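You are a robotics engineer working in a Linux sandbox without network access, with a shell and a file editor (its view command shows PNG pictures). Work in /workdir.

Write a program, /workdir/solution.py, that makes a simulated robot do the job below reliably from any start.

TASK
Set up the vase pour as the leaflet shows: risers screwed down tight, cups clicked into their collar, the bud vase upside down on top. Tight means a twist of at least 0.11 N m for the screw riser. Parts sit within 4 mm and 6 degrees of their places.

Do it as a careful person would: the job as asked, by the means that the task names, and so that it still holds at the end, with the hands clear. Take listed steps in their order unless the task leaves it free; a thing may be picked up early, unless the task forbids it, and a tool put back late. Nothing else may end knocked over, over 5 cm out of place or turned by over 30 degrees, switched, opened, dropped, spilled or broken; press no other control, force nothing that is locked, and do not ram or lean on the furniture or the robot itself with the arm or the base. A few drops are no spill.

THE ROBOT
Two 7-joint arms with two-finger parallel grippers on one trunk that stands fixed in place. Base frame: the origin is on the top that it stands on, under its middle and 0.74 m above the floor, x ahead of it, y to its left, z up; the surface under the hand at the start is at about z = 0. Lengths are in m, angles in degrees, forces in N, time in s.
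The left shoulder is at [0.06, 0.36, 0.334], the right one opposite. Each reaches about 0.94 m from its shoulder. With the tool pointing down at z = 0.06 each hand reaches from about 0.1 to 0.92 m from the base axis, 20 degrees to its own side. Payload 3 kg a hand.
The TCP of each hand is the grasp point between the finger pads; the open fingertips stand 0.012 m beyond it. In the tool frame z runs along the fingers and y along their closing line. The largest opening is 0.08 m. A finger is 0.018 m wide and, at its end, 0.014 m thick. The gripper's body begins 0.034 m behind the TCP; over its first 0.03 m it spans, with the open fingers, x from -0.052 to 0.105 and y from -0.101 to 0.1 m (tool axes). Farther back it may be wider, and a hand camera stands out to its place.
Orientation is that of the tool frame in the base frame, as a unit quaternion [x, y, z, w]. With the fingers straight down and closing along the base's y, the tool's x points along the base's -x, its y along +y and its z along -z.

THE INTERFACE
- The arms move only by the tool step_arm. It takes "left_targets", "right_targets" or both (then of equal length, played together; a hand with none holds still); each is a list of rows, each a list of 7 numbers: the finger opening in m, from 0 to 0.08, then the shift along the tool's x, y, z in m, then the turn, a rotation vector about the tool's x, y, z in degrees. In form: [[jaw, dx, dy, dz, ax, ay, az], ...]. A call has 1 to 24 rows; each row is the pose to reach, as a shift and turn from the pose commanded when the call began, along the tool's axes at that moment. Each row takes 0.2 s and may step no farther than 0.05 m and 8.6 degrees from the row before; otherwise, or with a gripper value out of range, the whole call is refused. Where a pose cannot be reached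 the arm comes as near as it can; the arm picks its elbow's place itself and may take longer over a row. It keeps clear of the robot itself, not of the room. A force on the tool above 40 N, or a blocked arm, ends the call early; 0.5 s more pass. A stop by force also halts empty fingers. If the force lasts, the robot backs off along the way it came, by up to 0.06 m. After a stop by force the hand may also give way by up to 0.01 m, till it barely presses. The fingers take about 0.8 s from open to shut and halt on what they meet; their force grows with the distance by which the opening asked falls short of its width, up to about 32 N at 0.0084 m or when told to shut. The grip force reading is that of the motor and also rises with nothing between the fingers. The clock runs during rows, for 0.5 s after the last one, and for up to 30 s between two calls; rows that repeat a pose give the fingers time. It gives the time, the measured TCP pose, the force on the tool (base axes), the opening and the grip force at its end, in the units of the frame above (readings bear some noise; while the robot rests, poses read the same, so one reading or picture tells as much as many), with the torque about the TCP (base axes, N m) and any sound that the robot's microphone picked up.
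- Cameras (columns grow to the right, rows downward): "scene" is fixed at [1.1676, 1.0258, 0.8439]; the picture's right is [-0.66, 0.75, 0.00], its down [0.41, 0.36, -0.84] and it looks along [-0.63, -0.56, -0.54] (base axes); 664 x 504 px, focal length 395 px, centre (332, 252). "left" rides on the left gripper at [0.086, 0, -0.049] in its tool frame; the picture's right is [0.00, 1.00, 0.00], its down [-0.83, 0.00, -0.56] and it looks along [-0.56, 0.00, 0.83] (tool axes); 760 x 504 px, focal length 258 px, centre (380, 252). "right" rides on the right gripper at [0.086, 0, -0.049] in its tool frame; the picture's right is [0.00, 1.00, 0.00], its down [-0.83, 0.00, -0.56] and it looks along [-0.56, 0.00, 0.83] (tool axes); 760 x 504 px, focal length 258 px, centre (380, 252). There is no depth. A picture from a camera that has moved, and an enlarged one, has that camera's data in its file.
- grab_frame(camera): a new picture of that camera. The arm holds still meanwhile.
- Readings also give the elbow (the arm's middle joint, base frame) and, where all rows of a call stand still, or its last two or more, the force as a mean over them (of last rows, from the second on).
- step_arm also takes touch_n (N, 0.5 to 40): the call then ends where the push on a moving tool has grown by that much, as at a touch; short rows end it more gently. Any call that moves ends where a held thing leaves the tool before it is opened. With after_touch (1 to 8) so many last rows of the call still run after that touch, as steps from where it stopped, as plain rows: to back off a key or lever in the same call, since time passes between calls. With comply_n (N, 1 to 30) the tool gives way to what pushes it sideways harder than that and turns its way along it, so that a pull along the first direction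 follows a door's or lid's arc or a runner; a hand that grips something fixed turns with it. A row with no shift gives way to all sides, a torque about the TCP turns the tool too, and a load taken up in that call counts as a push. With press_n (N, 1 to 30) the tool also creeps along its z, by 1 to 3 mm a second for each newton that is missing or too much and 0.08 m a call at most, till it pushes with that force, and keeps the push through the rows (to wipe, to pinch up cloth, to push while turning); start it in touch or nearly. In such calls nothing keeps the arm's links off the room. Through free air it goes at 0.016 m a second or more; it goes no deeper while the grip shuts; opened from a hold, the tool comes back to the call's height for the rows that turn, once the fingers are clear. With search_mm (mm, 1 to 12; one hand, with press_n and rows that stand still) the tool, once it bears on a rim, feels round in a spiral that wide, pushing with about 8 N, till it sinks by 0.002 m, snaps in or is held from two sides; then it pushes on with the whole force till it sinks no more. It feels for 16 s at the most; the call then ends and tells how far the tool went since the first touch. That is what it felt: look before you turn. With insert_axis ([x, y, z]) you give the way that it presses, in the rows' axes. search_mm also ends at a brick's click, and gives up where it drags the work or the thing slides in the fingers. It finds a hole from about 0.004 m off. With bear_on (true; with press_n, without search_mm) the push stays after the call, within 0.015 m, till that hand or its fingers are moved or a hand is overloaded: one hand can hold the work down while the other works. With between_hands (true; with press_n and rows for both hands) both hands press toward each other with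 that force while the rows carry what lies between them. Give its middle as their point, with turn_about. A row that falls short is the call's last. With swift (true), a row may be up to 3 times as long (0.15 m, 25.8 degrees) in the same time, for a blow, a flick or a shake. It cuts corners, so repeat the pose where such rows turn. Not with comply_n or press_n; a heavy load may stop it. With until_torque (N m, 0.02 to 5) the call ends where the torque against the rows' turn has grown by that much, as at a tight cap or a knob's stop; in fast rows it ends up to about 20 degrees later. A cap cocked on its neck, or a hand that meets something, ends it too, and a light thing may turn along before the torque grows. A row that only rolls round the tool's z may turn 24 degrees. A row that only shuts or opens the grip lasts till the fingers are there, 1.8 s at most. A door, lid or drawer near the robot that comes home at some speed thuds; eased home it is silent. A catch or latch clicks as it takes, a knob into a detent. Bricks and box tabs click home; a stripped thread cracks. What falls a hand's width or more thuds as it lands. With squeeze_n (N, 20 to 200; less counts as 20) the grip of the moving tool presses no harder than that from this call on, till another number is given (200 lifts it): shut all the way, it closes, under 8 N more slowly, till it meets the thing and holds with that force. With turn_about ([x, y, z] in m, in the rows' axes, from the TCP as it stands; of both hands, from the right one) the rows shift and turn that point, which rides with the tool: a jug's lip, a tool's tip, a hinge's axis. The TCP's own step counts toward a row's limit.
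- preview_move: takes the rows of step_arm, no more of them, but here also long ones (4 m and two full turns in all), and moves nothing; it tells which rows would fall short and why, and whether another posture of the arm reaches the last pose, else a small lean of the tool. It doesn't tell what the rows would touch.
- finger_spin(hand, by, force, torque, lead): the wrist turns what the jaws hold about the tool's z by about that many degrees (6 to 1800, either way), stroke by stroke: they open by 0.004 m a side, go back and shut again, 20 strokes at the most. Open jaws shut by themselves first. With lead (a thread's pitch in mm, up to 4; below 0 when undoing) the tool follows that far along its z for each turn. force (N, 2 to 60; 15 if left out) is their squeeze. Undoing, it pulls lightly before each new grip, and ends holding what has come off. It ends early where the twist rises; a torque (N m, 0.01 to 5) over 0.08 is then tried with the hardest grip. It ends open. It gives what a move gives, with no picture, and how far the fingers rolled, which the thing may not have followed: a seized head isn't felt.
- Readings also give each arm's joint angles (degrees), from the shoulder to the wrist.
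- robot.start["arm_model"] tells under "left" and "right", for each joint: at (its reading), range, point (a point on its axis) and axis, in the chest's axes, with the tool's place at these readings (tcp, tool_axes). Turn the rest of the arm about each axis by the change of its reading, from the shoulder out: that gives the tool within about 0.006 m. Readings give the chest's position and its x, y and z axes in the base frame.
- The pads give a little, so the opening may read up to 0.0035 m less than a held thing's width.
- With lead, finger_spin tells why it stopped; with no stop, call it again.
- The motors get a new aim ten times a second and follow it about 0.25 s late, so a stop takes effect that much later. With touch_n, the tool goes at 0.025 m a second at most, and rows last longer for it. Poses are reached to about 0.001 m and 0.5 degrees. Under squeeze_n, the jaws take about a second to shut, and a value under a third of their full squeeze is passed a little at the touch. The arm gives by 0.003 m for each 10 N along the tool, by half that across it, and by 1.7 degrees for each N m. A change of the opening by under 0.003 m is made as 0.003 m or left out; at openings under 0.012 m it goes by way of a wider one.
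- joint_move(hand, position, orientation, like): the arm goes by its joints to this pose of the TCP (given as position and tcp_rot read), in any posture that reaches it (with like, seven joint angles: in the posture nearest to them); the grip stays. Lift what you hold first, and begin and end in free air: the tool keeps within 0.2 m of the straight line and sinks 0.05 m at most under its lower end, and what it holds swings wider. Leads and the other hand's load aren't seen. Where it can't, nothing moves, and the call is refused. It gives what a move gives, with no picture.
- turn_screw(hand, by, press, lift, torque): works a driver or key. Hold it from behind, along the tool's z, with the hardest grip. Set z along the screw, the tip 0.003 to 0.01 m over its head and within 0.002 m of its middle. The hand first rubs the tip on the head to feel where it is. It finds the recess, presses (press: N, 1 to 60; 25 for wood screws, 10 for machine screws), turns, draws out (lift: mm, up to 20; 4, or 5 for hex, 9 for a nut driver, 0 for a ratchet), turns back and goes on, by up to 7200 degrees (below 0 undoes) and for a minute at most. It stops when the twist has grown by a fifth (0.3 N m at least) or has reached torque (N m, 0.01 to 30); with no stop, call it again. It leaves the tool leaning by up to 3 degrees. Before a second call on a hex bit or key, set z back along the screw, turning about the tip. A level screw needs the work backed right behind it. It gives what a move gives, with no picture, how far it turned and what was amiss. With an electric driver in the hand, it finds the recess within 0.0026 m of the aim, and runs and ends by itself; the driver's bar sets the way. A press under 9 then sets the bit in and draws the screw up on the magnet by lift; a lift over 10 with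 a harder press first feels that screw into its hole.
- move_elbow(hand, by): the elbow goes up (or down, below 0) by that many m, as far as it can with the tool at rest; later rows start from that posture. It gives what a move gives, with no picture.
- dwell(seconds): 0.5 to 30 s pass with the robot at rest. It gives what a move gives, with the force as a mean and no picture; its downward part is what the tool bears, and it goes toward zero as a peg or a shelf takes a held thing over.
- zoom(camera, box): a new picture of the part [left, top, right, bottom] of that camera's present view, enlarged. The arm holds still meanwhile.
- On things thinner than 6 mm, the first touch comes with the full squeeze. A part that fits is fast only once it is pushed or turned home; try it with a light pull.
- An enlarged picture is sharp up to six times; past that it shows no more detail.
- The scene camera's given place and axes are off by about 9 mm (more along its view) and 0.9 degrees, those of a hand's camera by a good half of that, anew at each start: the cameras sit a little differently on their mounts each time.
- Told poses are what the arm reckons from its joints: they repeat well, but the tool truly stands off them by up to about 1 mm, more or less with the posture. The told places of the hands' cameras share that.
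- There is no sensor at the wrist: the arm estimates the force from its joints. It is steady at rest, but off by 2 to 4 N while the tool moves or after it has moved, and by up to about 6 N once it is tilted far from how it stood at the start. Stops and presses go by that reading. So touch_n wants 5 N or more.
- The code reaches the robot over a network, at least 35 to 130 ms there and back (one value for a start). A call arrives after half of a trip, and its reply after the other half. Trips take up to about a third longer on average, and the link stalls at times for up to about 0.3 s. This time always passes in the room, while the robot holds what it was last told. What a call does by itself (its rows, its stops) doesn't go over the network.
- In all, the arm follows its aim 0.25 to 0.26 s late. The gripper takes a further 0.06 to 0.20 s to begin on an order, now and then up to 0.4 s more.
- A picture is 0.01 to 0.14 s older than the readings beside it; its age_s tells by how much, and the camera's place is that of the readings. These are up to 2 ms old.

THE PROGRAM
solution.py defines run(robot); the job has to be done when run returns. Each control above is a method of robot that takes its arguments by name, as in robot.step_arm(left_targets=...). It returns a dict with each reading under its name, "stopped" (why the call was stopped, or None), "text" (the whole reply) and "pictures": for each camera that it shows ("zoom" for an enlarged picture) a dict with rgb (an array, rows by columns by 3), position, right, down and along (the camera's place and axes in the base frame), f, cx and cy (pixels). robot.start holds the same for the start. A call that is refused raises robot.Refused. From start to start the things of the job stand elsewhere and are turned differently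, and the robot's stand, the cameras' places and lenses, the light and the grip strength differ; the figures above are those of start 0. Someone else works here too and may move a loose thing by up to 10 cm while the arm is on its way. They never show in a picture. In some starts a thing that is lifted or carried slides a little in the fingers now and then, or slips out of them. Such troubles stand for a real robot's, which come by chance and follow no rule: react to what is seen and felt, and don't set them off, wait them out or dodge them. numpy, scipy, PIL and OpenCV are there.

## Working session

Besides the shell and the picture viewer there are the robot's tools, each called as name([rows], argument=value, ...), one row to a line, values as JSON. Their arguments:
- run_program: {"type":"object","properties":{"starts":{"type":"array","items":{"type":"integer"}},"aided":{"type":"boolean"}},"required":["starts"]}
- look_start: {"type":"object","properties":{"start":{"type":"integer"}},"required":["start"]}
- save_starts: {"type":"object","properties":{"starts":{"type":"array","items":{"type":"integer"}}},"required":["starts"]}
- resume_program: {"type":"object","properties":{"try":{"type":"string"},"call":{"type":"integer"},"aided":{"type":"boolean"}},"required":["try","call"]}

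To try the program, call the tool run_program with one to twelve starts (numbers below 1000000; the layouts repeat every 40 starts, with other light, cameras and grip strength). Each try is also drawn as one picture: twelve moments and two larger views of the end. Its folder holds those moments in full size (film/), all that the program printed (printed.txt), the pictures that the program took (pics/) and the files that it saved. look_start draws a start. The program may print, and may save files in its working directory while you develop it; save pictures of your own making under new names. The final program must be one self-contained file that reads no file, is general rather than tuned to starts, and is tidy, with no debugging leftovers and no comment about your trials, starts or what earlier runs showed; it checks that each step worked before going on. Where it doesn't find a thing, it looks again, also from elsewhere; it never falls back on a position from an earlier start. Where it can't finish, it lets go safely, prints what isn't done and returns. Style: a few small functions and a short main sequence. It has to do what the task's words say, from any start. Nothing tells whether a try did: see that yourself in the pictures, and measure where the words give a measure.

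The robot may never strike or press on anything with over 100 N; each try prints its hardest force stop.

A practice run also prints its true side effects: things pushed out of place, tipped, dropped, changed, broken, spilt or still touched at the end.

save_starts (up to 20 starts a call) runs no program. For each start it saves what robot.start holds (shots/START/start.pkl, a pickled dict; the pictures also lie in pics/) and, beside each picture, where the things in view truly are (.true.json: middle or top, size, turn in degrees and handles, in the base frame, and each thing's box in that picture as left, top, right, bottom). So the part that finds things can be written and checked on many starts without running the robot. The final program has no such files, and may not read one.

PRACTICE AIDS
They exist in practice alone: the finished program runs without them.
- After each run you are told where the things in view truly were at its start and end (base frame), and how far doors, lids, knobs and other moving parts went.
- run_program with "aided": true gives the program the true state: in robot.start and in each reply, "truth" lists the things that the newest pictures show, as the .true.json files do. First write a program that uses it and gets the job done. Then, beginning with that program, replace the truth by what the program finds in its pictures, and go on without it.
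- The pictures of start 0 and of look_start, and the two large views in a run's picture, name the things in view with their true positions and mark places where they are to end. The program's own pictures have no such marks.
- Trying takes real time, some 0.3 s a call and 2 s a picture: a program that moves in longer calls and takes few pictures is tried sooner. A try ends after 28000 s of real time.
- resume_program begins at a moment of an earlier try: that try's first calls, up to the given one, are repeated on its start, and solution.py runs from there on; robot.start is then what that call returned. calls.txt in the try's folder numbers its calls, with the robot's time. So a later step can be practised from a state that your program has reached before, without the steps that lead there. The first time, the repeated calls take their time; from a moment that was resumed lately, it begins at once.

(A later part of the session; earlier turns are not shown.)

```bash
cd /workdir && ls runs runs/017_start14 | head -60; cat pv.py hv.py lg.sh mall.sh ed.py lint.py; sed -n 1,400p runs/017_start14/log.txt | cut -c1-220 | tail -230
```

```text
runs:
002_start0
003_start0
003_start1
003_start2
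004_start0
004_start1
004_start2
004_start3
005_start2
006_start3
007_start1
007_start4
007_start9
008_start1
008_start4
008_start9
009_start9
010_start9
011_start9
012_start0
012_start1
012_start10
012_start11
012_start2
012_start3
012_start4
012_start5
012_start6
012_start7
012_start8
012_start9
013_start12
013_start13
013_start14
013_start15
013_start16
013_start17
013_start18
013_start19
014_start12
014_start13
014_start14
014_start15
014_start16
015_start0
015_start14
016_start0
016_start14
017_start0
017_start1
017_start12
017_start14

runs/017_start14:
calls.txt
film
film.png
held_055.pkl
held_082.pkl
# helpers: views from a run's saved pictures
from dev import *
load('a','b','c','d','e','f','g','h','i','j','k')
import json
from PIL import Image
exec('def draw'+open('tv.py').read().split('def draw')[1])
KINDS={k.name:k for k in(RISER,SLIM,WIDE,COLLAR,VASE,LEVEL,CANVAS,PAN,BOARD,LEAFLET)}
def state(d): return pickle.load(open(sorted(glob.glob(d+'/state_*'),key=lambda f:int(f.split('call')[-1][:-4]))[0],'rb'))
def pics(d): return sorted((f for f in glob.glob(d+'/pics/*_*.png') if 'scene' not in f and '/000_' not in f),key=lambda f:int(f.split('/')[-1].split('_')[0]))
def view(f,st,jaw=0.08):
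    j=json.load(open(f[:-4]+'.json')); j=j.get('camera',j) if isinstance(j.get('camera'),dict) else j
    j['rgb']=np.array(Image.open(f).convert('RGB')); return View.of(j,jaw,*st['cam'][1 if 'left' in f else 0])
def world(d,step,s):
    st=pickle.load(open(glob.glob(f'{d}/state_{step}_*')[0],'rb')); sc=Scene(); sc.pan,sc.desk=Thing(PAN,st['pan']),st['desk']
    for k in('fixed','boards','built','loose'): setattr(sc,k,[Thing(KINDS[n],T) if n in KINDS else cuboid((0,0,0),2*h,T) for n,T,h in st[k]])
    class R: start=pickle.load(open(f'shots/{s}/start.pkl','rb'))
    arms=[Arm(R,k,sc) for k in('right','left')]; arms[0].other,arms[1].other=arms[::-1]
    return arms,sc
import re
def grabs(d):
    """DEV call number -> picture file"""
    log=open(d+'/log.txt').read(); refused=[int(m) for m in re.findall(r'^(\d+)\|\d+ +REFUSED',log,re.M)]
    calls=[int(l.split()[0]) for l in open(d+'/calls.txt') if 'grab_frame' in l]
    if not any('refused' in l for l in open(d+'/calls.txt')):
        out=[]
        for c in calls:
            for r in refused: c+= c>=r
            out.append(c)
        calls=out
    return dict(zip(calls,pics(d)))
def refits(pat,name=None):
    """close looks: (label, kind, estimate middle, truth middle, true tilt, true yaw, views)"""
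    R=[]
    for d in sorted(glob.glob('runs/'+pat)):
        g=grabs(d); st=state(d); cs=sorted(g)
        for m in re.finditer(r'^(\d+)\|\d+ refit (.*?) \[(.*?)\] tilt (\S+) yaw (\S+) \| err \[(.*?)\] tilt (\S+) yaw (\S+) sup (\S+)',open(d+'/log.txt').read(),re.M):
            if name and m[2]!=name: continue
            n=int(m[1]); est=np.array(m[3].split(),float)/1000; tr=est-np.array(m[6].split(),float)/1000
            cc=[c for c in cs if c<=n][-2:]
            R.append(dict(label=f'{d[5:]}:{n}',kind=KINDS[m[2]],est=est,tilt=float(m[4]),yaw=float(m[5]),truth=tr,ttilt=float(m[7]),tyaw=float(m[8]),sup=float(m[9]),views=[view(g[c],st) for c in cc]))
    return R
from pv import *
def unraw(r): return View(cv2.imdecode(r['rgb'],1),r['told'],r['f'],r['middle'],r['jaw'],r['fix'],r['gain'])
def helds(pat):
    R=[]
    for f in sorted(glob.glob(f'runs/{pat}/held_*.pkl')):
        h=pickle.load(open(f,'rb')); h['view']=unraw(h['view']); h['kind']=KINDS[h['kind']]; h['name']=f[5:].replace('_start','s').replace('/held_',':')[:-4]; R.append(h)
    return R
def sheet(ims,cols):
    while len(ims)%cols: ims.append(ims[0]*0)
    Image.fromarray(np.vstack([np.hstack(ims[i:i+cols]) for i in range(0,len(ims),cols)])).save('m.png')
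if __name__=='__main__':
    ims=[]
    for h in helds(sys.argv[1]):
        if h['kind'] is RISER and len(sys.argv)<3: continue
        v=h['view']; im=v.rgb.copy(); draw(v,Thing(h['kind'],h['tool']@h['held']),im); im=im[164:504,210:550].copy(); cv2.putText(im,h['name'],(2,14),0,0.5,(255,255,0)); ims.append(im)
    sheet(ims,5)
# lg.sh dir from to [width] : compact log between calls
awk -F'|' -v a=$2 -v b=$3 '$1+0>=a && $1+0<=b' runs/$1/log.txt | grep -v "joint_move\|^     " | sed "s/the force on the tool changed by as much as was asked; the commanded pose now lies on the row.*/touch/; s/stopped in row/STOP/; s/ (right hand)//; s/ (left hand)//; s/    step_arm/ s/" | cut -c1-${4:-170}
(python3 mock.py 0 2 4 6 8 10 12 14 16 $1 > o1.txt 2>&1 &  python3 mock.py 1 3 5 7 9 11 13 15 $1 > o2.txt 2>&1; wait); cat o1.txt o2.txt | uniq -c | cut -c5-200
def sub(fn,*pairs):
    import glob
    f=glob.glob(f'/workdir/src/{fn}_*.py')[0]; s=open(f).read()
    for a,b in zip(pairs[::2],pairs[1::2]):
        assert s.count(a)==1,(fn,s.count(a),a[:60])
        s=s.replace(a,b)
    open(f,'w').write(s)
def cut(fn,start,end,new):
    import glob
    f=glob.glob(f'/workdir/src/{fn}_*.py')[0]; s=open(f).read()
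    assert s.count(start)==1,(fn,s.count(start),start)
    a=s.index(start); b=s.index(end,a+1) if end else len(s)
    open(f,'w').write(s[:a]+new+s[b:])
import sys,builtins,dis,types
src=open(sys.argv[1] if len(sys.argv)>1 else 'solution.py').read()
g={'__name__':'x'}; code=compile(src,'solution.py','exec'); import types as _t
m=_t.ModuleType('x'); sys.modules['x']=m; g=m.__dict__; exec(code,g)
used=set()
def walk(c):
    for i in dis.get_instructions(c):
        if i.opname in('LOAD_GLOBAL','LOAD_NAME','LOAD_ATTR','LOAD_METHOD'): used.add(i.argval)
        if i.opname=='LOAD_GLOBAL' and i.argval not in g and not hasattr(builtins,i.argval): print('undefined',i.argval,'in',c.co_name)
    for k in c.co_consts:
        if isinstance(k,types.CodeType): walk(k)
walk(code)
print('unused:',[k for k in g if k not in used and not k.startswith('__')])
173|596    step_arm  r [673.7 -293.9 55.4] w35.2 F[0.2, 0.3, -2.4] Tz-0.14 
174|596 held riser [675.3 -294.9 53.5] tilt 8.0 yaw -29.6 | err [-0.7 0.1 -0.5] tilt 9 yaw 60.0 truth-expected in tool [-0.8 0.2 0.0]
175|597    step_arm  r [672.6 -293.5 41.0] w35.2 F[0.6, 0.6, -1.9] Tz-0.2 
176|598    step_arm {'touch_n': 5} r [673.6 -294.3 38.2] w35.2 F[0.8, 0.5, -0.9] Tz-0.27 
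177|600    step_arm {'touch_n': 5} r [673.9 -294.5 35.1] w35.2 F[1.0, -0.6, 0.6] Tz-0.27 
177|600 lowered, above goal -0.5
178|601    step_arm  r [673.1 -293.8 33.5] w50.2 F[0.8, 0.4, -2.0] Tz-0.15 
179|602    step_arm  r [642.0 -276.4 81.2] w50.2 F[1.1, -0.2, 0.1] Tz-0.11 
180|604    step_arm  r [642.0 -276.3 80.8] w80.0 F[0.9, -0.7, -0.2] Tz-0.07 
181|606    step_arm  r [641.4 -276.3 230.4] w80.0 F[1.9, 0.4, -2.3] Tz-0.21 
182|608    joint_move  r [707.3 -308.2 167.2] w80.0 F[-0.1, 1.4, -1.0] Tz-0.1 
183|610    joint_move  r [733.9 -399.9 229.5] w80.0 F[-0.7, 1.2, -1.4] Tz0.09 
184|611    step_arm  r [735.1 -399.8 159.8] w80.0 F[-0.9, 0.2, -1.3] Tz0.11 
186|613    joint_move  r [712.3 -182.0 158.8] w80.0 F[-0.4, 1.6, -1.1] Tz0.1 
187|613 refit riser [675.0 -295.9 31.0] tilt 0.0 yaw 0.0 | err [-0.0 -0.9 -1.0] tilt 0 yaw 60.0 sup 0.72 moved [-0.6 -0.4 -0.0]
188|614    joint_move  r [710.5 -157.6 235.5] w80.0 F[0.3, 2.0, -1.1] Tz0.06 
190|616    joint_move  r [539.9 122.2 235.3] w80.0 F[1.7, 1.8, -0.7] Tz0.03 
191|616 pan pan [591.5 -37.2 10.0] tilt 0.0 yaw 0.3 | err [0.5 -0.2 0.0] tilt 0 yaw 0.0
191|616 plan right riser tool tilt 0 cam z -0.00 pitch 0 at [675.0 -295.9 34.0]
192|618    step_arm  r [540.2 123.0 235.0] w51.0 F[0.3, 0.2, -0.9] Tz-0.02 
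193|620    joint_move  r [674.4 -296.8 93.9] w51.0 F[0.5, 0.6, -0.6] Tz0.0 
195|624    step_arm {'touch_n': 8} r [675.4 -294.6 34.3] w51.0 F[1.0, 1.2, -1.0] Tz0.1 
196|625    step_arm {'squeeze_n': 200} r [675.3 -295.2 34.6] w35.6 F[-0.8, 1.6, 2.2] Tz0.07 
197|626    step_arm  r [674.6 -295.4 73.9] w35.6 F[0.1, 0.3, -0.4] Tz-0.06 
198|628    step_arm  r [675.3 -295.4 110.0] w35.6 F[-0.8, 1.2, -1.2] Tz0.0 
199|629    joint_move  r [654.6 -74.1 110.1] w35.4 F[-0.3, 2.4, -2.2] Tz0.1 
200|630    step_arm  r [655.4 -75.1 72.6] w35.4 F[0.6, 2.1, -1.4] Tz0.03 
201|630 held riser [655.4 -75.1 70.1] tilt 0.1 yaw 112.6 | err [0.4 -0.1 0.1] tilt 0 yaw 89.0 truth-expected in tool [0.2 0.4 0.1]
202|631    step_arm  r [655.1 -75.4 58.8] w35.4 F[-0.8, 1.8, -1.1] Tz0.03 
203|633    step_arm {'touch_n': 5} r [655.2 -74.9 47.7] w35.4 F[-0.3, 1.1, -1.1] Tz-0.01 
204|634    step_arm {'touch_n': 5} r [655.3 -75.2 45.4] w35.4 F[-0.3, 2.7, 0.4] Tz0.03 ["stopped in row 5 (right hand): the force on the tool changed by as much as was asked; the commanded pose now lies on the row's line
204|634 lowered, above goal 0.4
205|636    step_arm  r [655.3 -75.2 45.3] w50.4 F[-0.3, 2.8, 0.1] Tz0.03 
206|637    step_arm  r [656.1 -74.7 105.0] w50.4 F[-0.1, 1.4, -0.9] Tz-0.12 
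207|638    step_arm  r [656.3 -74.6 105.5] w50.4 F[-0.8, 0.7, -0.3] Tz-0.09 
208|639    joint_move  r [655.6 -74.7 75.6] w50.4 F[0.0, 1.7, 1.1] Tz0.03 
209|641    step_arm {'touch_n': 8} r [655.0 -75.8 45.1] w50.4 F[-0.4, 3.0, -0.6] Tz0.14 
210|708    finger_spin {'by': 1200, 'torque': 0.25, 'lead': 1.25} r [654.7 -76.0 41.2] w54.2 F[-0.3, -0.1, -1.1] Tz-0.09 ['fingers rolled: 1050.0', 'strokes: 7']
211|775    finger_spin {'by': 1200, 'torque': 0.25, 'lead': 1.25} r [654.3 -76.5 38.5] w54.6 F[-0.4, 0.7, -1.0] Tz0.01 ['fingers rolled: 900.0', 'strokes: 6']
212|812    finger_spin {'by': 1200, 'torque': 0.25, 'lead': 1.25} r [654.5 -76.7 38.5] w52.8 F[-0.2, 1.3, -1.3] Tz-0.01 ['fingers rolled: 217.0', 'strokes: 4', 'stopped: the twist at the wrist rose to the torque asked fo
213|814    step_arm  r [654.8 -77.9 98.1] w52.8 F[0.3, 0.5, -0.8] Tz0.01 
214|815    step_arm  r [654.9 -77.8 98.2] w22.8 F[0.6, 0.8, -0.8] Tz0.01 
215|817    joint_move  r [655.1 -75.2 89.1] w22.8 F[-0.5, 0.7, -0.1] Tz0.13 
216|818    step_arm  r [655.7 -75.1 73.2] w22.8 F[0.2, -0.6, -1.3] Tz0.07 
217|820    step_arm {'touch_n': 5} r [655.3 -75.6 60.8] w22.8 F[0.1, 2.0, -1.8] Tz0.07 ["stopped in row 10 (right hand): the force on the tool changed by as much as was asked; the commanded pose now lies on the row's lin
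217|820 top at 48.8
218|822    step_arm  r [655.0 -75.3 120.3] w22.8 F[2.4, 1.6, -2.2] Tz-0.03 
218|822 === STEP 4 fit_riser cpu 42
219|823    step_arm  r [655.2 -75.3 120.2] w79.6 F[2.3, 1.7, -2.1] Tz-0.04 
220|826    joint_move  r [672.1 -477.7 155.3] w79.6 F[1.3, 0.3, -1.7] Tz0.0 
222|827    joint_move  r [674.3 -255.9 154.7] w79.6 F[1.2, 1.5, 1.1] Tz0.17 
223|827 refit riser [625.3 -367.8 25.2] tilt 88.9 yaw 86.1 | err [0.3 -0.8 -0.8] tilt 90 yaw 176.0 sup 0.88 moved [0.2 -0.4 -2.0]
223|827 plan right riser tool tilt 51 cam z 0.78 pitch 38 at [625.4 -366.0 29.0]
224|831    step_arm  r [674.1 -258.0 155.3] w50.8 F[0.5, 1.6, -0.9] Tz0.1 
225|833    joint_move  r [628.6 -319.2 67.1] w50.8 F[-0.2, -0.8, -1.1] Tz-0.02 
227|836    step_arm {'touch_n': 8} r [625.7 -365.8 28.2] w50.8 F[-0.7, -1.5, 0.0] Tz-0.21 
228|837    step_arm {'squeeze_n': 200} r [625.9 -365.8 28.3] w35.6 F[0.2, -0.1, -1.3] Tz-0.25 
229|838    step_arm  r [625.0 -366.0 67.5] w35.6 F[2.3, -0.6, -2.3] Tz-0.33 
230|840    step_arm  r [625.0 -364.9 161.1] w35.6 F[1.5, 0.1, -1.4] Tz-0.25 
231|842    joint_move  r [612.6 -322.5 110.7] w35.6 F[-0.2, 0.5, -1.7] Tz0.13 
232|844    joint_move  r [674.3 -372.1 160.3] w35.6 F[-1.0, 1.5, -1.3] Tz0.16 
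233|845    step_arm  r [674.8 -371.9 53.2] w35.6 F[0.8, 2.5, 0.1] Tz0.1 
234|845 held riser [675.7 -370.3 51.3] tilt 0.3 yaw 161.6 | err [0.7 -0.3 0.3] tilt 2 yaw 150.0 truth-expected in tool [0.3 0.8 0.2]
235|846    step_arm  r [673.2 -371.1 39.5] w35.6 F[-0.5, 2.4, -0.9] Tz0.13 
236|848    step_arm {'touch_n': 5} r [674.1 -371.5 34.9] w35.6 F[-2.2, 2.3, -1.9] Tz0.05 
237|849    step_arm {'touch_n': 5} r [674.5 -371.6 33.9] w35.6 F[-0.2, 2.8, -0.6] Tz0.12 ["stopped in row 4 (right hand): the force on the tool changed by as much as was asked; the commanded pose now lies on the row's li
237|849 lowered, above goal 0.5
238|850    step_arm  r [674.5 -371.6 33.9] w49.6 F[1.1, 2.5, -0.4] Tz0.22 
239|852    step_arm  r [656.0 -402.7 81.1] w49.6 F[0.4, 2.8, -0.6] Tz0.17 
240|854    step_arm  r [656.1 -402.6 81.0] w79.6 F[0.5, 2.7, -0.5] Tz0.17 
241|857    joint_move  r [721.6 -480.6 159.5] w79.6 F[-1.2, 1.5, -0.7] Tz0.23 
243|858    joint_move  r [724.4 -260.1 160.0] w79.6 F[-0.1, 0.6, -1.6] Tz0.12 
244|858 refit riser [675.4 -371.1 31.2] tilt 0.0 yaw 0.0 | err [0.4 -1.1 -0.8] tilt 0 yaw 149.0 sup 0.70 moved [0.0 -1.0 -0.8]
245|860    joint_move  r [708.4 -156.9 235.0] w79.6 F[0.1, 2.2, 0.2] Tz0.16 
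247|862    joint_move  r [537.3 123.6 235.2] w79.6 F[-0.9, 0.6, -0.7] Tz0.1 
248|862 pan pan [591.7 -37.1 10.0] tilt 0.0 yaw -0.5 | err [0.7 -0.1 0.0] tilt 0 yaw -1.0
248|862 plan right riser tool tilt 0 cam z -0.00 pitch 0 at [675.4 -371.1 34.0]
249|863    step_arm  r [539.5 122.5 235.4] w50.6 F[-0.5, 0.8, -0.1] Tz0.04 
250|866    joint_move  r [675.5 -371.3 94.4] w50.6 F[0.1, 0.9, 0.1] Tz0.0 
252|869    step_arm {'touch_n': 8} r [675.2 -371.1 33.3] w50.6 F[0.5, 1.4, -1.3] Tz0.04 
253|870    step_arm {'squeeze_n': 200} r [675.1 -371.0 33.5] w35.0 F[1.2, 1.0, 0.1] Tz0.05 
254|872    step_arm  r [675.5 -371.1 73.3] w35.0 F[0.4, 1.4, -0.7] Tz-0.14 
255|874    step_arm  r [675.9 -371.2 160.7] w35.0 F[-0.6, 1.0, -1.9] Tz0.04 
256|876    joint_move  r [655.6 -0.6 159.7] w35.0 F[-0.8, -0.3, 0.3] Tz0.06 
257|877    step_arm  r [655.5 -0.7 72.7] w35.0 F[-1.1, 0.9, 0.3] Tz0.06 
258|877 held riser [655.5 -0.7 70.2] tilt 0.1 yaw -157.8 | err [0.5 -0.7 -0.8] tilt 0 yaw -167.0 truth-expected in tool [-0.1 0.9 -0.8]
259|879    step_arm  r [655.4 2.1 59.3] w35.0 F[0.5, 1.0, -1.1] Tz0.02 
260|881    step_arm {'touch_n': 5} r [655.2 0.6 47.3] w35.0 F[0.0, 3.1, -1.2] Tz0.02 
261|883    step_arm {'touch_n': 5} r [655.3 0.4 44.4] w34.8 F[0.8, 1.2, 0.4] Tz-0.01 ["stopped in row 5 (right hand): the force on the tool changed by as much as was asked; the commanded pose now lies on the row's line, 
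261|883 lowered, above goal -0.6
262|884    step_arm  r [655.3 0.4 44.4] w49.8 F[0.4, 0.6, 0.2] Tz-0.03 
263|886    step_arm  r [655.0 -0.3 104.4] w49.8 F[0.7, 1.4, -0.3] Tz0.05 
264|887    step_arm  r [655.2 -0.3 104.5] w52.8 F[0.7, 1.4, -0.3] Tz0.03 
265|888    joint_move  r [654.9 -0.1 74.5] w52.8 F[-1.3, 1.3, -0.7] Tz-0.08 
266|890    step_arm {'touch_n': 8} r [655.3 0.8 43.9] w52.8 F[0.2, 1.4, -0.6] Tz0.02 
267|956    finger_spin {'by': 1200, 'torque': 0.25, 'lead': 1.25} r [655.3 -0.0 40.7] w53.2 F[0.3, 0.0, -1.4] Tz0.06 ['fingers rolled: 1040.0', 'strokes: 7']
268|1020    finger_spin {'by': 1200, 'torque': 0.25, 'lead': 1.25} r [655.3 -0.0 37.6] w52.2 F[-0.6, 2.0, 0.2] Tz0.05 ['fingers rolled: 890.0', 'strokes: 6']
269|1058    finger_spin {'by': 1200, 'torque': 0.25, 'lead': 1.25} r [654.9 -1.0 37.4] w52.8 F[1.0, 1.6, -0.2] Tz-0.1 ['fingers rolled: 209.0', 'strokes: 4', 'stopped: the twist at the wrist rose to the torque asked for'
270|1059    step_arm  r [654.7 -0.5 97.1] w52.8 F[-0.3, -0.1, 0.4] Tz0.06 
271|1060    step_arm  r [654.8 -0.5 97.1] w22.8 F[-0.3, 0.0, 0.6] Tz0.04 
272|1061    step_arm  r [654.3 -0.5 110.1] w22.8 F[-0.5, 0.9, 0.2] Tz-0.08 
273|1063    joint_move  r [654.9 0.4 110.0] w22.8 F[-0.1, 3.4, 0.4] Tz-0.06 
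274|1064    step_arm  r [655.6 0.7 89.4] w22.8 F[-0.3, 0.9, -0.5] Tz-0.02 
275|1065    step_arm  r [655.0 0.1 73.1] w22.8 F[-0.7, 1.6, -0.7] Tz-0.09 
276|1067    step_arm {'touch_n': 5} r [655.1 0.4 60.8] w22.8 F[-2.1, 1.4, 0.6] Tz0.02 ["stopped in row 8 (right hand): the force on the tool changed by as much as was asked; the commanded pose now lies on the row's line,
276|1067 top at 48.8
277|1068    step_arm  r [654.8 0.1 120.3] w22.8 F[1.5, 0.5, -1.0] Tz-0.04 
277|1068 === STEP 5 fit_canvas cpu 45
278|1070    step_arm  r [655.0 0.3 120.5] w80.0 F[1.5, 0.9, -1.1] Tz-0.06 
279|1072    joint_move  r [709.2 -157.4 235.1] w80.0 F[1.7, 1.3, -0.8] Tz-0.09 
281|1074    joint_move  r [540.0 122.5 235.3] w80.0 F[-0.4, 1.2, -0.4] Tz0.01 
282|1074 pan pan [590.2 -38.4 10.0] tilt 0.0 yaw -1.2 | err [0.2 -0.4 0.0] tilt 0 yaw -1.0
283|1077    joint_move  r [590.4 -218.5 343.7] w80.0 F[-0.7, 2.3, -0.3] Tz0.08 
284|1080    joint_move  r [420.5 -460.2 340.0] w80.0 F[-0.7, 0.0, 2.8] Tz-0.03 
285|1082    joint_move  l [658.8 121.7 198.7] w80.0 F[0.6, 1.0, 1.3] Tz0.01 
287|1084    joint_move  l [704.6 361.6 198.3] w80.0 F[1.1, 2.6, 0.5] Tz0.11 
288|1084 refit canvas [636.5 250.7 44.0] tilt 0.0 yaw 90.5 | err [-1.5 -1.3 -1.0] tilt 0 yaw 91.0 sup 0.98 moved [-0.5 0.4 -2.5]
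288|1084 carry 0.1 turn 88 [('[568.4 156.0 38.0]', 15, np.float64(-0.26)), ('[704.6 345.5 38.0]', 15, np.float64(-0.26))]
289|1100    joint_move  l [419.8 460.0 340.1] w80.0 F[2.5, 0.9, 1.2] Tz0.11 
290|1102    step_arm  l [419.9 460.0 340.1] w40.0 F[2.5, 0.9, 1.2] Tz0.13 
291|1104    joint_move  l [590.0 429.7 263.5] w40.0 F[0.6, 1.6, 0.5] Tz0.27 
292|1106    joint_move  l [709.5 351.8 98.0] w40.0 F[0.9, 2.1, 0.3] Tz0.09 
294|1108    step_arm  r [420.9 -459.3 339.7] w40.0 F[-0.1, 1.5, 0.4] Tz-0.06 
295|1110    joint_move  r [615.4 -210.9 272.7] w40.0 F[-0.1, 1.7, -0.8] Tz-0.03 
296|1112    joint_move  r [563.9 148.8 98.5] w40.0 F[-1.7, 1.7, 1.3] Tz0.06 
298|1116    step_arm {'touch_n': 8} r [563.4 149.5 37.5] w40.0 F[-0.8, 1.9, 0.3] Tz0.07 
299|1119    step_arm {'touch_n': 8} l [709.2 351.9 38.2] w40.0 F[-0.2, 2.3, 1.1] Tz0.16 
300|1120    dwell {'seconds': 0.5} 
300|1120 clamp 0.3
301|1122    step_arm  r [567.5 153.6 37.9] w40.0 F[-0.2, 1.3, 0.7] Tz-0.05 l [705.8 347.0 37.8] w40.0 F[2.0, 2.5, 1.0] Tz0.13 
302|1123    dwell {'seconds': 0.5} 
302|1123 clamp 1.1
303|1123    step_arm  r [567.7 154.6 37.7] w40.0 F[-0.2, 2.3, 0.6] Tz-0.06 l [705.3 346.1 37.7] w40.0 F[1.5, 1.9, -0.3] Tz0.13 
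304|1124    dwell {'seconds': 0.5} 
304|1124 clamp 0.3
305|1125    step_arm  r [568.3 155.5 37.8] w40.0 F[-1.5, 3.1, 0.4] Tz-0.13 l [704.8 345.4 37.6] w40.0 F[1.4, 2.0, 0.2] Tz0.2 
306|1126    dwell {'seconds': 0.5} 
306|1126 clamp 0.3
307|1127    step_arm  r [568.8 156.0 37.7] w40.0 F[-3.1, 1.1, 1.4] Tz-0.12 l [704.2 344.6 37.5] w40.0 F[2.3, 3.2, -0.8] Tz0.11 
308|1128    dwell {'seconds': 0.5} 
308|1128 clamp 2.7
309|1129    step_arm  r [568.9 156.3 37.4] w40.2 F[-4.4, -1.1, 1.8] Tz-0.09 l [704.2 344.8 37.6] w40.2 F[3.0, 4.7, -0.4] Tz0.09 
310|1130    dwell {'seconds': 0.5} 
310|1130 clamp 5.1
311|1131    step_arm  r [569.3 156.4 37.2] w40.4 F[-4.3, -3.6, 1.3] Tz-0.1 l [703.7 344.9 38.3] w40.4 F[4.4, 7.7, -0.8] Tz0.0 
312|1132    dwell {'seconds': 0.5} 
312|1132 clamp 7.1
313|1133    step_arm  r [569.3 157.2 36.4] w38.8 F[-5.4, -7.1, 1.6] Tz-0.03 l [704.0 346.1 38.9] w39.0 F[6.7, 10.8, 0.1] Tz-0.01 
314|1134    dwell {'seconds': 0.5} 
314|1134 clamp 10.7
315|1140    step_arm  r [676.0 -88.7 93.9] w40.0 F[3.6, -2.8, -0.2] Tz0.08 l [516.2 83.7 95.0] w38.6 F[-4.2, 5.8, -1.6] Tz-0.01 
316|1143    step_arm  r [684.5 -110.7 64.4] w37.4 F[8.0, -4.9, 0.1] Tz0.17 l [495.2 33.8 67.0] w34.8 F[-12.3, 11.1, -0.3] Tz0.07 
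317|1144    dwell {'seconds': 0.5} 
317|1144 clamp 9.6
318|1145    step_arm  r [683.1 -109.4 64.7] w41.4 F[6.6, -4.2, -0.3] Tz-0.05 l [496.9 32.1 68.4] w39.0 F[-7.8, 7.3, -3.4] Tz0.0 
319|1146    step_arm {'touch_n': 5} r [684.2 -109.6 63.5] w41.2 F[-0.5, 0.0, 0.4] Tz0.01 l [496.7 31.9 68.2] w41.0 F[0.3, 2.1, 0.5] Tz0.02 ["stopped in row 3 (left hand): the force on the tool changed by as much as was a
320|1149    step_arm  r [692.2 -115.1 63.8] w40.2 F[-0.8, 1.2, -0.3] Tz0.09 l [488.8 38.0 68.2] w40.0 F[0.5, 0.8, 0.8] Tz0.07 
321|1150    step_arm  r [692.3 -116.3 124.0] w40.2 F[0.2, 2.9, 0.6] Tz0.25 
322|1152    step_arm  l [488.2 38.4 127.5] w40.0 F[1.0, 1.8, -0.4] Tz0.02 
322|1152 laid canvas [590.4 -39.0 70.8] tilt 0.5 yaw 179.2 | err [-47.6 -291.0 25.8] tilt 0 yaw 91.0 place [590.2 -38.4 55.5]
323|1154    joint_move  l [419.7 460.3 339.7] w40.0 F[0.3, 1.1, -0.3] Tz0.3 
324|1156    step_arm  r [692.4 -116.3 123.8] w80.0 F[-0.2, 2.3, 0.9] Tz0.22 
325|1159    joint_move  r [708.0 -157.9 234.9] w80.0 F[1.0, 1.1, 0.3] Tz0.09 
327|1161    joint_move  r [538.9 119.9 234.9] w80.0 F[0.1, 2.5, 0.2] Tz0.04 
328|1161 pan pan [591.3 -39.8 10.0] tilt 0.0 yaw -1.1 | err [0.3 -0.8 0.0] tilt 0 yaw -1.0
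329|1163    joint_move  r [692.9 -119.9 223.1] w80.0 F[-0.3, 0.4, 1.2] Tz0.04 
331|1165    joint_move  r [565.4 91.6 222.8] w80.0 F[-0.4, 0.6, -0.1] Tz-0.03 
332|1165 refit canvas [589.5 -39.7 56.5] tilt 0.0 yaw 179.5 | err [-1.5 -0.7 -0.5] tilt 0 yaw 180.0 sup 0.42 moved [-0.8 -0.7 -14.3]
332|1165 === STEP 6 stand_on_canvas cpu 59
333|1167    joint_move  r [767.4 -320.1 152.3] w80.0 F[1.0, 0.2, -0.4] Tz0.0 
335|1168    joint_move  r [720.7 -101.1 153.6] w80.0 F[0.1, 0.9, 0.5] Tz0.0 
336|1168 refit level [697.6 -222.1 22.7] tilt 0.0 yaw 157.0 | err [-0.4 -0.1 -0.3] tilt 0 yaw 157.0 sup 0.87 moved [-0.2 0.1 -2.2]
336|1168 plan right level tool tilt 0 cam z 0.00 pitch 0 at [697.6 -222.1 28.0]
337|1171    step_arm  r [721.4 -104.4 153.2] w30.2 F[0.4, 1.8, 0.1] Tz0.09 
338|1173    joint_move  r [697.8 -222.9 88.2] w30.2 F[0.3, 1.4, 0.3] Tz0.12 
340|1176    step_arm {'touch_n': 8} r [696.7 -221.4 28.3] w30.2 F[0.5, 0.7, -1.3] Tz0.06 
341|1177    step_arm {'squeeze_n': 200} r [696.6 -221.4 28.3] w16.0 F[0.7, 0.7, -1.3] Tz0.08 
342|1178    step_arm  r [697.3 -221.4 68.0] w16.0 F[-1.1, 1.0, -1.6] Tz-0.04 
343|1180    step_arm  r [696.9 -221.8 160.1] w16.0 F[-0.1, 0.1, -0.4] Tz-0.05 
344|1182    joint_move  r [510.4 -38.0 160.1] w16.0 F[1.5, 0.0, -0.1] Tz0.02 
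345|1184    step_arm  r [510.3 -38.2 103.0] w16.0 F[1.4, 1.5, -0.3] Tz-0.07 
346|1184 held level [510.3 -38.2 97.5] tilt 0.1 yaw 88.7 | err [0.3 -1.2 0.5] tilt 0 yaw -91.0 truth-expected in tool [-1.2 0.3 0.5]
347|1185    step_arm  r [510.3 -38.2 89.0] w16.0 F[1.2, 1.0, 2.2] Tz0.07 
348|1186    step_arm {'touch_n': 5} r [510.3 -38.6 85.4] w16.0 F[0.5, 0.0, 0.0] Tz0.05 
349|1187    step_arm {'touch_n': 5} r [510.5 -38.2 84.1] w16.0 F[0.9, 0.5, 0.5] Tz-0.01 ["stopped in row 5 (right hand): the force on the tool changed by as much as was asked; the commanded pose now lies on the row's lin
349|1187 lowered, above goal 1.1
350|1188    step_arm  r [510.5 -38.2 84.1] w31.0 F[1.0, 0.5, 0.0] Tz0.01 
351|1190    step_arm  r [510.1 -38.3 144.2] w31.0 F[0.2, 0.7, -0.9] Tz-0.07 
352|1191    step_arm  r [510.0 -38.2 144.0] w80.0 F[0.2, 0.7, -0.8] Tz-0.07 
353|1193    joint_move  r [613.0 -99.9 206.5] w80.0 F[-0.3, 1.5, 0.1] Tz-0.08 
355|1194    joint_move  r [484.3 80.7 206.8] w80.0 F[0.1, 1.2, -0.9] Tz0.0 
356|1194 refit level [510.1 -38.0 78.3] tilt 0.0 yaw 88.7 | err [0.1 -1.0 -0.7] tilt 0 yaw -91.0 sup 0.92 moved [-0.4 0.2 -0.3]
356|1194 === STEP 7 stand_on_canvas cpu 60
357|1197    joint_move  r [419.6 -460.0 340.0] w80.0 F[0.9, -0.3, 0.0] Tz0.02 
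358|1199    step_arm  l [419.8 460.3 339.6] w80.0 F[1.0, 1.9, 0.6] Tz0.21 
359|1202    joint_move  l [447.6 75.0 175.2] w80.0 F[0.4, 0.8, -0.2] Tz0.2 
361|1204    joint_move  l [534.0 275.5 174.5] w80.0 F[0.5, 1.9, 0.0] Tz0.23 
362|1204 refit wide cup [446.4 194.2 46.2] tilt 0.0 yaw 0.0 | err [-1.6 -0.8 -0.8] tilt 0 yaw -146.0 sup 0.65 moved [-0.4 0.2 -0.4]
362|1204 plan left wide cup tool tilt 0 cam z -0.00 pitch 0 at [446.4 194.2 70.0]
363|1206    joint_move  l [446.4 193.8 130.0] w80.0 F[0.6, 1.7, 1.3] Tz0.1 
365|1210    step_arm {'touch_n': 8} l [446.3 195.1 70.4] w80.0 F[0.3, 1.1, -0.3] Tz0.12 
366|1212    step_arm {'squeeze_n': 20} l [446.3 195.1 69.9] w46.4 F[0.2, 1.0, -0.3] Tz0.14 
367|1214    step_arm  l [446.4 195.2 110.1] w46.0 F[0.5, 1.9, -2.1] Tz0.02 
368|1216    step_arm  l [445.8 195.5 230.4] w46.0 F[1.2, 1.0, -0.8] Tz0.2 
369|1218    joint_move  l [589.9 -40.1 229.9] w46.0 F[1.3, 1.3, 0.9] Tz0.2 
370|1219    step_arm  l [590.8 -39.4 144.8] w46.0 F[0.5, 3.2, 0.5] Tz0.13 
371|1219 held wide cup [590.8 -39.5 121.3] tilt 0.2 yaw 119.6 | err [-1.2 0.5 -0.7] tilt 0 yaw -147.0 truth-expected in tool [-1.3 0.1 -0.7]
372|1220    step_arm  l [590.6 -39.3 131.0] w46.0 F[1.3, 1.7, -0.2] Tz0.23 
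373|1221    step_arm {'touch_n': 5} l [590.0 -39.5 127.6] w46.0 F[0.3, 0.6, 0.0] Tz0.2 
374|1223    step_arm {'touch_n': 5} l [591.4 -39.9 125.7] w46.0 F[0.9, 2.4, 1.3] Tz0.26 ["stopped in row 5 (left hand): the force on the tool changed by as much as was asked; the commanded pose now lies on the row's line
374|1223 lowered, above goal 0.7
375|1224    step_arm  l [590.3 -39.4 125.6] w80.0 F[1.5, 3.5, 1.0] Tz0.26 
376|1226    step_arm  l [590.5 -40.0 185.4] w80.0 F[0.5, 0.2, -0.7] Tz0.12 
377|1228    joint_move  l [563.1 -156.9 230.1] w80.0 F[0.0, 2.3, 0.3] Tz0.14 
379|1230    joint_move  l [696.6 20.2 230.1] w80.0 F[0.2, 0.6, 0.9] Tz0.25 
380|1230 refit wide cup [590.6 -41.8 101.5] tilt 0.0 yaw 0.0 | err [-1.4 -1.8 -0.5] tilt 0 yaw -147.0 sup 0.47 moved [-0.7 -1.9 -0.7]
380|1230 plan left wide cup tool tilt 0 cam z -0.00 pitch 0 at [590.6 -41.8 125.0]
381|1232    joint_move  l [590.8 -41.6 185.1] w80.0 F[1.2, 1.7, 1.5] Tz0.28 
383|1235    step_arm {'touch_n': 8} l [590.3 -41.8 125.5] w80.0 F[1.6, 0.2, 2.1] Tz0.09 
384|1238    step_arm {'squeeze_n': 20} l [590.1 -42.1 124.6] w46.8 F[1.6, 0.1, 2.1] Tz0.1 
385|1240    step_arm  l [590.1 -42.0 165.4] w46.8 F[1.1, 1.9, -0.2] Tz0.02 
386|1241    joint_move  l [590.8 -39.7 145.1] w46.8 F[1.4, 1.9, 0.2] Tz0.19 
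387|1241 held wide cup [590.8 -39.6 121.6] tilt 0.2 yaw -105.6 | err [-1.2 0.4 -1.4] tilt 1 yaw -148.0 truth-expected in tool [-1.2 0.3 -1.4]
388|1242    step_arm  l [590.4 -39.9 131.1] w46.8 F[0.1, 0.7, 0.3] Tz0.16 
389|1243    step_arm {'touch_n': 5} l [589.7 -39.8 126.3] w46.8 F[1.0, 0.5, 0.5] Tz0.25 
390|1244    step_arm {'touch_n': 5} l [590.6 -39.9 124.7] w46.8 F[1.3, 2.4, 0.5] Tz0.23 
390|1244 lowered, above goal -0.3
391|1246    step_arm  l [590.7 -40.0 123.4] w79.6 F[0.9, 1.8, 0.1] Tz0.16 
392|1247    step_arm  l [591.1 -39.3 184.0] w79.6 F[1.5, 2.0, -0.2] Tz0.07 
393|1249    joint_move  l [562.1 -157.1 228.6] w79.6 F[0.4, 1.3, -0.5] Tz0.4 
```

View /workdir/start0/pics/000_scene.png

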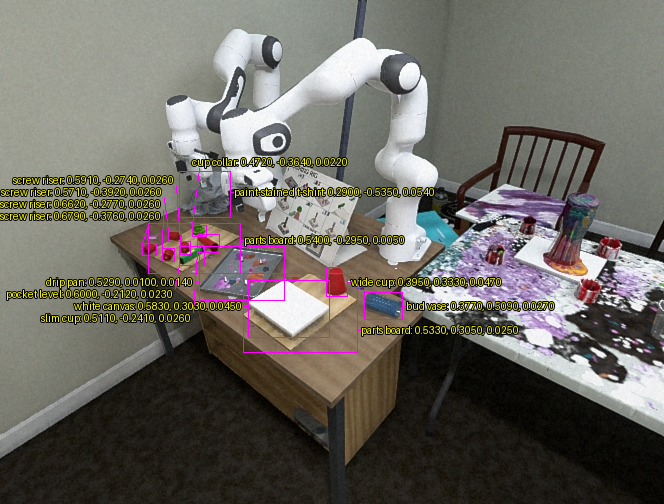

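```bash
cd /workdir && bash lg.sh 017_start14 394 700 200; sed -n 1,60p runs/017_start14/printed.txt | cut -c1-300
```

```text
396|1251 refit wide cup [590.2 -41.5 101.5] tilt 0.0 yaw 0.0 | err [-1.8 -1.5 -0.5] tilt 0 yaw -148.0 sup 0.48 moved [-0.4 -1.4 0.3]
396|1251 === STEP 8 click_on cpu 62
402|1260 refit collar [491.1 -413.8 20.9] tilt 0.0 yaw 0.0 | err [0.1 -0.8 -1.1] tilt 0 yaw -17.0 sup 0.90 moved [-0.2 -0.2 -1.1]
406|1266 refit wide cup [592.1 -40.6 100.7] tilt 0.0 yaw 0.0 | err [0.1 -0.6 -1.3] tilt 0 yaw -148.0 sup 0.49 moved [1.9 0.9 -0.9]
406|1266 plan right collar tool tilt 0 cam z -0.00 pitch 0 at [491.1 -413.8 36.5]
407|1268 s  r [575.0 77.2 229.1] w69.0 F[1.4, 1.3, -0.7] Tz0.08 
410|1274 s  r [491.3 -414.1 96.2] w69.0 F[2.0, 1.3, -0.9] Tz0.1 
412|1277 s {'touch_n': 8} r [491.0 -414.9 36.8] w69.0 F[0.8, 2.7, -0.6] Tz-0.01 
413|1279 s {'squeeze_n': 20} r [490.4 -414.9 36.5] w39.2 F[0.5, 0.7, -0.1] Tz0.01 
414|1281 s  r [490.7 -414.5 76.5] w39.2 F[-0.7, 0.6, -0.1] Tz-0.02 
415|1283 s  r [490.4 -414.6 229.7] w39.2 F[0.8, 1.7, -0.6] Tz0.01 
417|1287 s  r [592.0 -40.2 185.2] w39.2 F[0.3, -0.4, -0.8] Tz0.07 
418|1287 held collar [592.0 -40.1 170.2] tilt 0.2 yaw -75.0 | err [-1.0 -1.1 0.2] tilt 0 yaw -2.0 truth-expected in tool [-1.5 0.5 0.2]
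419|1288 s  r [592.1 -39.7 171.4] w39.2 F[-0.3, 0.3, -0.5] Tz0.02 
420|1290 s {'touch_n': 5} r [592.3 -40.6 158.7] w39.2 F[1.5, 1.7, 1.7] Tz-0.06 
421|1292 s {'touch_n': 5} r [592.8 -40.6 158.6] w39.2 F[-0.4, 1.8, -0.2] Tz-0.03 ["STOP 4: touch
421|1292 lowered, above goal 3.9
422|1293 s  r [591.6 -40.8 158.7] w69.2 F[0.7, 1.9, 0.2] Tz-0.02 
423|1295 s  r [592.1 -40.7 218.9] w69.2 F[-0.2, 0.6, -1.4] Tz-0.09 
424|1298 s  r [592.1 -40.7 218.4] w22.8 F[-0.2, 0.6, -1.5] Tz-0.1 
426|1300 s  r [592.3 -40.4 181.8] w22.8 F[0.6, 0.6, 0.3] Tz0.09 
427|1302 s {'touch_n': 5} r [592.6 -40.2 168.6] w22.8 F[-0.5, 2.9, 0.6] Tz0.06 ["STOP 10: touch
427|1302 top at 156.6
428|1303 s  r [592.7 -40.1 168.5] w22.8 F[-0.3, 2.9, 2.4] Tz0.06 
429|1304 s  r [592.9 -39.9 168.4] w22.8 F[-1.8, 2.1, 6.3] Tz0.06 
430|1306 s  r [592.9 -40.2 168.4] w22.8 F[-1.3, 3.1, 7.9] Tz0.06 
431|1307 s  r [593.4 -39.7 168.2] w22.8 F[-2.1, 2.8, 11.4] Tz0.07 
432|1308 s  r [593.5 -39.7 168.2] w22.8 F[-3.3, 2.2, 13.5] Tz0.07 
433|1309 s  r [593.7 -39.5 168.1] w22.8 F[-4.5, 1.4, 17.1] Tz0.05 
434|1310 s  r [593.7 -39.3 168.0] w22.8 F[-3.8, 0.5, 18.8] Tz0.05 
435|1312 s  r [593.5 -39.4 167.9] w22.8 F[-2.3, 2.2, 20.7] Tz0.02 
436|1313 s  r [594.1 -39.1 167.0] w22.8 F[-1.8, -0.1, 21.8] Tz0.05 ['heard: snap']
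437|1314 s  r [592.5 -40.9 174.3] w22.8 F[1.1, 0.1, -0.3] Tz0.0 
438|1316 s  r [592.3 -40.3 235.1] w22.8 F[2.3, 1.1, 0.1] Tz-0.02 
439|1317 s  r [592.3 -40.2 235.1] w80.0 F[2.4, 1.2, 0.0] Tz-0.03 
443|1320 refit collar [593.4 -40.2 142.2] tilt 0.0 yaw 0.0 | err [0.4 -0.2 0.2] tilt 0 yaw -2.0 sup 0.91 moved [0.6 0.3 -1.4]
443|1320 === STEP 9 click_on cpu 64
447|1325 refit slim cup [497.1 -221.0 24.8] tilt 88.1 yaw 75.6 | err [0.1 -0.0 -1.2] tilt 89 yaw 165.0 sup 0.89 moved [-0.4 -0.5 -0.7]
447|1325 plan right slim cup tool tilt 28 cam z 0.47 pitch 60 at [500.5 -207.6 28.9]
448|1328 s  r [509.9 -101.3 153.5] w52.0 F[0.3, 1.1, -0.1] Tz0.18 
450|1331 s  r [507.9 -180.6 81.8] w52.0 F[-1.1, 0.0, 0.9] Tz-0.02 
452|1334 s {'touch_n': 8} r [500.3 -207.2 28.4] w52.0 F[1.6, 0.1, -0.4] Tz-0.17 
453|1336 s {'squeeze_n': 20} r [500.3 -207.1 28.5] w33.2 F[1.5, 0.2, -0.4] Tz-0.15 
454|1337 s  r [500.5 -207.0 68.5] w33.2 F[1.0, -0.4, -0.2] Tz-0.14 
455|1339 s  r [499.5 -207.1 160.3] w33.2 F[-0.6, 1.2, 0.4] Tz-0.02 
458|1344 s  r [599.9 -312.1 100.6] w33.2 F[-1.1, 2.2, 0.3] Tz0.43 
459|1344 held slim cup [599.9 -309.5 86.6] tilt 0.1 yaw 138.5 | err [-0.1 0.5 0.6] tilt 1 yaw 180.0 truth-expected in tool [0.8 -0.1 -0.1]
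460|1345 s  r [600.7 -312.4 86.7] w33.2 F[-1.1, 3.9, 0.0] Tz0.51 
461|1346 s {'touch_n': 5} r [599.2 -312.6 82.4] w33.2 F[-1.4, 2.3, 1.3] Tz0.43 
462|1348 s {'touch_n': 5} r [600.2 -313.3 81.1] w33.2 F[-0.3, 3.7, 2.4] Tz0.48 ["STOP 4: touch
462|1348 lowered, above goal 0.6
463|1349 s  r [599.3 -312.6 81.1] w51.2 F[-1.3, 3.6, 1.5] Tz0.36 
464|1351 s  r [599.7 -364.4 110.5] w51.2 F[-0.1, 1.8, -0.2] Tz0.54 
465|1352 s  r [599.7 -364.5 110.4] w80.0 F[-0.2, 1.9, -0.1] Tz0.52 
469|1358 refit slim cup [600.0 -311.7 66.8] tilt 0.0 yaw 0.0 | err [-0.0 -0.7 -0.2] tilt 0 yaw 180.0 sup 0.70 moved [-0.3 -1.1 -0.2]
473|1362 refit collar [593.4 -40.4 142.3] tilt 0.0 yaw 0.0 | err [0.4 -0.4 0.3] tilt 0 yaw -2.0 sup 0.90 moved [0.0 -0.2 0.1]
473|1362 plan right slim cup tool tilt 0 cam z -0.00 pitch 0 at [600.0 -311.7 107.0]
474|1364 s  r [578.0 78.5 270.6] w52.0 F[1.6, 0.5, 1.5] Tz0.01 
477|1369 s {'touch_n': 8} r [600.4 -311.7 106.9] w52.0 F[-0.8, 1.7, 1.5] Tz0.07 
478|1372 s {'squeeze_n': 20} r [600.5 -311.7 107.2] w33.2 F[-0.7, 2.0, 2.3] Tz0.09 
479|1373 s  r [599.8 -312.0 146.8] w33.2 F[0.4, -0.1, 0.2] Tz-0.11 
480|1375 s  r [600.9 -311.3 329.8] w33.2 F[-0.9, 0.8, -0.3] Tz0.02 
482|1380 s  r [592.7 -38.5 272.6] w35.6 F[1.1, 1.5, -1.4] Tz-0.05 
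483|1380 held slim cup [592.7 -38.6 232.1] tilt 0.1 yaw 105.0 | err [0.7 -0.6 0.1] tilt 0 yaw -150.0 truth-expected in tool [0.3 0.9 0.1]
484|1381 s  r [593.7 -41.1 258.4] w35.6 F[1.7, 1.5, -0.3] Tz0.09 
485|1383 s {'touch_n': 5} r [593.4 -40.5 243.7] w35.6 F[0.2, 2.5, -0.2] Tz0.0 
486|1384 s {'touch_n': 5} r [593.7 -40.5 242.2] w35.6 F[-1.1, 2.2, 2.8] Tz0.0 
486|1384 lowered, above goal 0.4
487|1386 s  r [593.7 -40.2 240.1] w51.6 F[1.4, 0.8, -0.9] Tz0.08 
488|1387 s  r [593.3 -40.2 300.6] w51.6 F[0.5, 1.3, -0.4] Tz0.08 
489|1389 s  r [593.3 -40.2 300.3] w23.2 F[0.4, 1.2, -0.4] Tz0.07 
491|1391 s  r [593.6 -41.1 284.9] w23.2 F[1.2, 0.9, 1.6] Tz0.04 
492|1393 s {'touch_n': 5} r [594.5 -40.6 271.5] w23.2 F[0.2, 0.6, 0.6] Tz-0.08 ["STOP 10: touch
492|1393 top at 259.5
493|1394 s  r [594.5 -40.2 271.4] w23.2 F[-1.0, -0.4, 3.6] Tz-0.05 
494|1396 s  r [594.0 -39.9 271.6] w23.2 F[-0.7, -0.6, 5.4] Tz-0.04 
495|1397 s  r [594.0 -40.6 271.4] w23.2 F[-0.7, 0.3, 7.7] Tz-0.02 
496|1398 s  r [594.3 -40.2 271.3] w23.2 F[0.1, 0.8, 10.6] Tz-0.04 
497|1399 s  r [595.1 -40.2 271.2] w23.2 F[0.4, 1.1, 12.0] Tz0.0 
498|1400 s  r [595.0 -40.0 271.1] w23.2 F[0.5, 0.7, 15.3] Tz-0.01 
499|1401 s  r [594.4 -40.3 270.2] w23.2 F[-1.1, -0.9, 16.2] Tz0.03 ['heard: snap']
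500|1403 s  r [594.5 -40.2 270.2] w23.2 F[-1.5, -1.1, 19.4] Tz0.02 
501|1404 s  r [594.6 -40.1 270.2] w23.2 F[-1.8, -1.2, 21.2] Tz0.01 
502|1405 s  r [593.9 -40.3 278.2] w23.2 F[-0.2, 1.7, -0.1] Tz-0.01 
503|1407 s  r [593.7 -40.2 337.7] w23.2 F[0.5, 1.6, 0.0] Tz0.06 
504|1408 s  r [593.7 -40.2 337.5] w80.0 F[0.4, 1.7, 0.1] Tz0.04 
508|1412 refit slim cup [596.0 -40.7 200.8] tilt 3.5 yaw -173.8 | err [3.0 -0.7 -0.2] tilt 0 yaw -150.0 sup 0.66 moved [2.4 -0.2 -0.9]
508|1412 === STEP 10 cap_with_vase cpu 67
514|1422 refit slim cup [592.6 -41.1 202.4] tilt 2.1 yaw 128.4 | err [-0.4 -1.1 1.4] tilt 0 yaw -150.0 sup 0.72 moved [-3.3 -0.5 1.6]
518|1427 refit vase [477.4 354.5 61.2] tilt 0.0 yaw 0.0 | err [-1.6 -1.5 0.2] tilt 0 yaw -46.0 sup 0.77 moved [-0.0 0.0 -0.6]
518|1427 plan left vase tool tilt 90 cam z 1.00 pitch 90 at [476.6 357.4 69.0]
519|1430 s  l [526.9 463.9 189.8] w71.6 F[1.1, 0.5, 0.6] Tz0.23 
520|1431 s  l [526.4 464.0 230.0] w71.6 F[2.5, 2.6, 0.1] Tz0.2 
523|1436 s  l [460.7 415.6 68.9] w71.6 F[0.6, 2.1, -3.1] Tz-0.2 
525|1440 s {'touch_n': 8} l [476.7 357.5 68.6] w71.6 F[1.8, 3.6, -1.5] Tz-0.38 
526|1442 s {'squeeze_n': 20} l [476.7 357.6 68.5] w52.0 F[1.9, 3.8, -0.9] Tz-0.4 
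527|1443 s  l [476.4 357.2 108.8] w52.0 F[2.0, 2.5, -5.7] Tz-0.41 
528|1446 s  l [476.4 356.5 330.9] w52.0 F[0.9, 2.1, -3.5] Tz-0.31 
530|1447 s  l [476.1 356.9 370.1] w52.0 F[1.8, 1.3, -3.7] Tz-0.42 
533|1451 held vase [464.6 425.0 47.3] tilt 90.1 yaw -180.0 | err [0.6 -0.0 0.3] tilt 90 yaw -90.0 truth-expected in tool [0.6 0.0 0.3]
534|1452 s  l [457.0 424.9 37.6] w52.0 F[0.1, 0.0, -0.5] Tz0.18 
535|1453 s {'touch_n': 5} l [457.5 425.1 33.1] w52.0 F[1.1, -0.2, -1.6] Tz0.21 
536|1454 s {'touch_n': 5} l [457.2 425.4 30.7] w52.0 F[1.5, 1.0, 0.7] Tz0.3 ["STOP 5: touch
536|1454 lowered, above goal -0.4
537|1456 s  l [457.2 425.4 30.6] w70.8 F[1.5, 1.3, 0.6] Tz0.34 
538|1457 s  l [457.1 425.4 90.6] w70.8 F[0.9, 0.3, -0.1] Tz0.03 
548|1471 s  l [420.2 459.9 339.8] w80.0 F[1.0, -0.5, -0.3] Tz-0.03 
556|1481 pan pan [589.8 -40.2 10.0] tilt 0.0 yaw -0.9 | err [-1.2 -1.2 0.0] tilt 0 yaw -1.0
556|1481 survey 
560|1487 refit slim cup [592.6 -41.2 202.6] tilt 2.2 yaw 128.0 | err [-0.4 -1.2 1.6] tilt 0 yaw -150.0 sup 0.73 moved [1.4 0.4 0.2]
564|1491 refit vase [462.5 421.7 27.9] tilt 89.1 yaw -179.5 | err [-2.5 -1.3 -0.1] tilt 88 yaw -94.0 sup 0.83 moved [-0.1 0.6 -0.8]
564|1491 plan left vase tool tilt 16 cam z 0.27 pitch 105 at [470.3 421.8 30.5]
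565|1494 s  l [493.6 536.6 156.8] w72.2 F[1.6, 1.2, -0.8] Tz0.11 
568|1500 s {'touch_n': 8} l [470.5 420.9 30.8] w72.2 F[1.8, 0.8, 1.3] Tz0.19 
569|1502 s {'squeeze_n': 20} l [470.3 420.5 30.6] w49.6 F[1.3, 1.2, -0.5] Tz0.15 
570|1503 s  l [469.9 420.5 71.0] w49.6 F[1.1, 1.0, -2.8] Tz0.14 
571|1507 s  l [469.7 420.7 329.8] w49.6 F[1.4, 1.1, -2.3] Tz0.25 
574|1511 held vase [592.2 -41.2 331.6] tilt 179.9 yaw -52.3 | err [0.2 0.8 -2.4] tilt 179 yaw -137.0 truth-expected in tool [-2.5 0.3 0.1]
575|1512 s  l [594.8 -38.7 326.3] w49.6 F[1.2, 2.0, -1.7] Tz0.08 
576|1518 s {'touch_n': 5} l [593.3 -38.8 278.9] w49.6 F[2.1, 1.9, -1.5] Tz-0.06 
577|1523 s {'touch_n': 5} l [594.7 -38.7 231.8] w49.6 F[1.8, 2.8, -1.3] Tz0.07 
578|1524 s {'touch_n': 5} l [594.3 -38.6 224.3] w49.6 F[0.6, 2.4, -2.1] Tz0.17 
579|1526 s {'touch_n': 5} l [593.7 -38.4 219.8] w49.6 F[1.5, 2.2, -1.8] Tz0.03 
579|1526 lowered, above goal -2.1
580|1527 s  l [593.7 -38.5 219.8] w70.6 F[1.4, 2.4, -0.5] Tz0.06 
581|1529 s  l [623.2 11.5 235.5] w70.6 F[-0.2, 1.3, 0.0] Tz0.06 
582|1530 s  l [623.1 11.3 235.5] w79.6 F[-0.3, 1.3, -0.1] Tz0.05 
583|1532 s  l [623.1 12.1 330.3] w79.6 F[1.0, 3.5, -0.9] Tz-0.06 
588|1538 refit vase [590.2 -43.0 213.2] tilt 180.0 yaw 0.0 | err [-1.8 -1.0 -0.8] tilt 180 yaw -137.0 sup 0.89 moved [-2.1 -2.1 1.2]
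589|1540 END cpu 74
```

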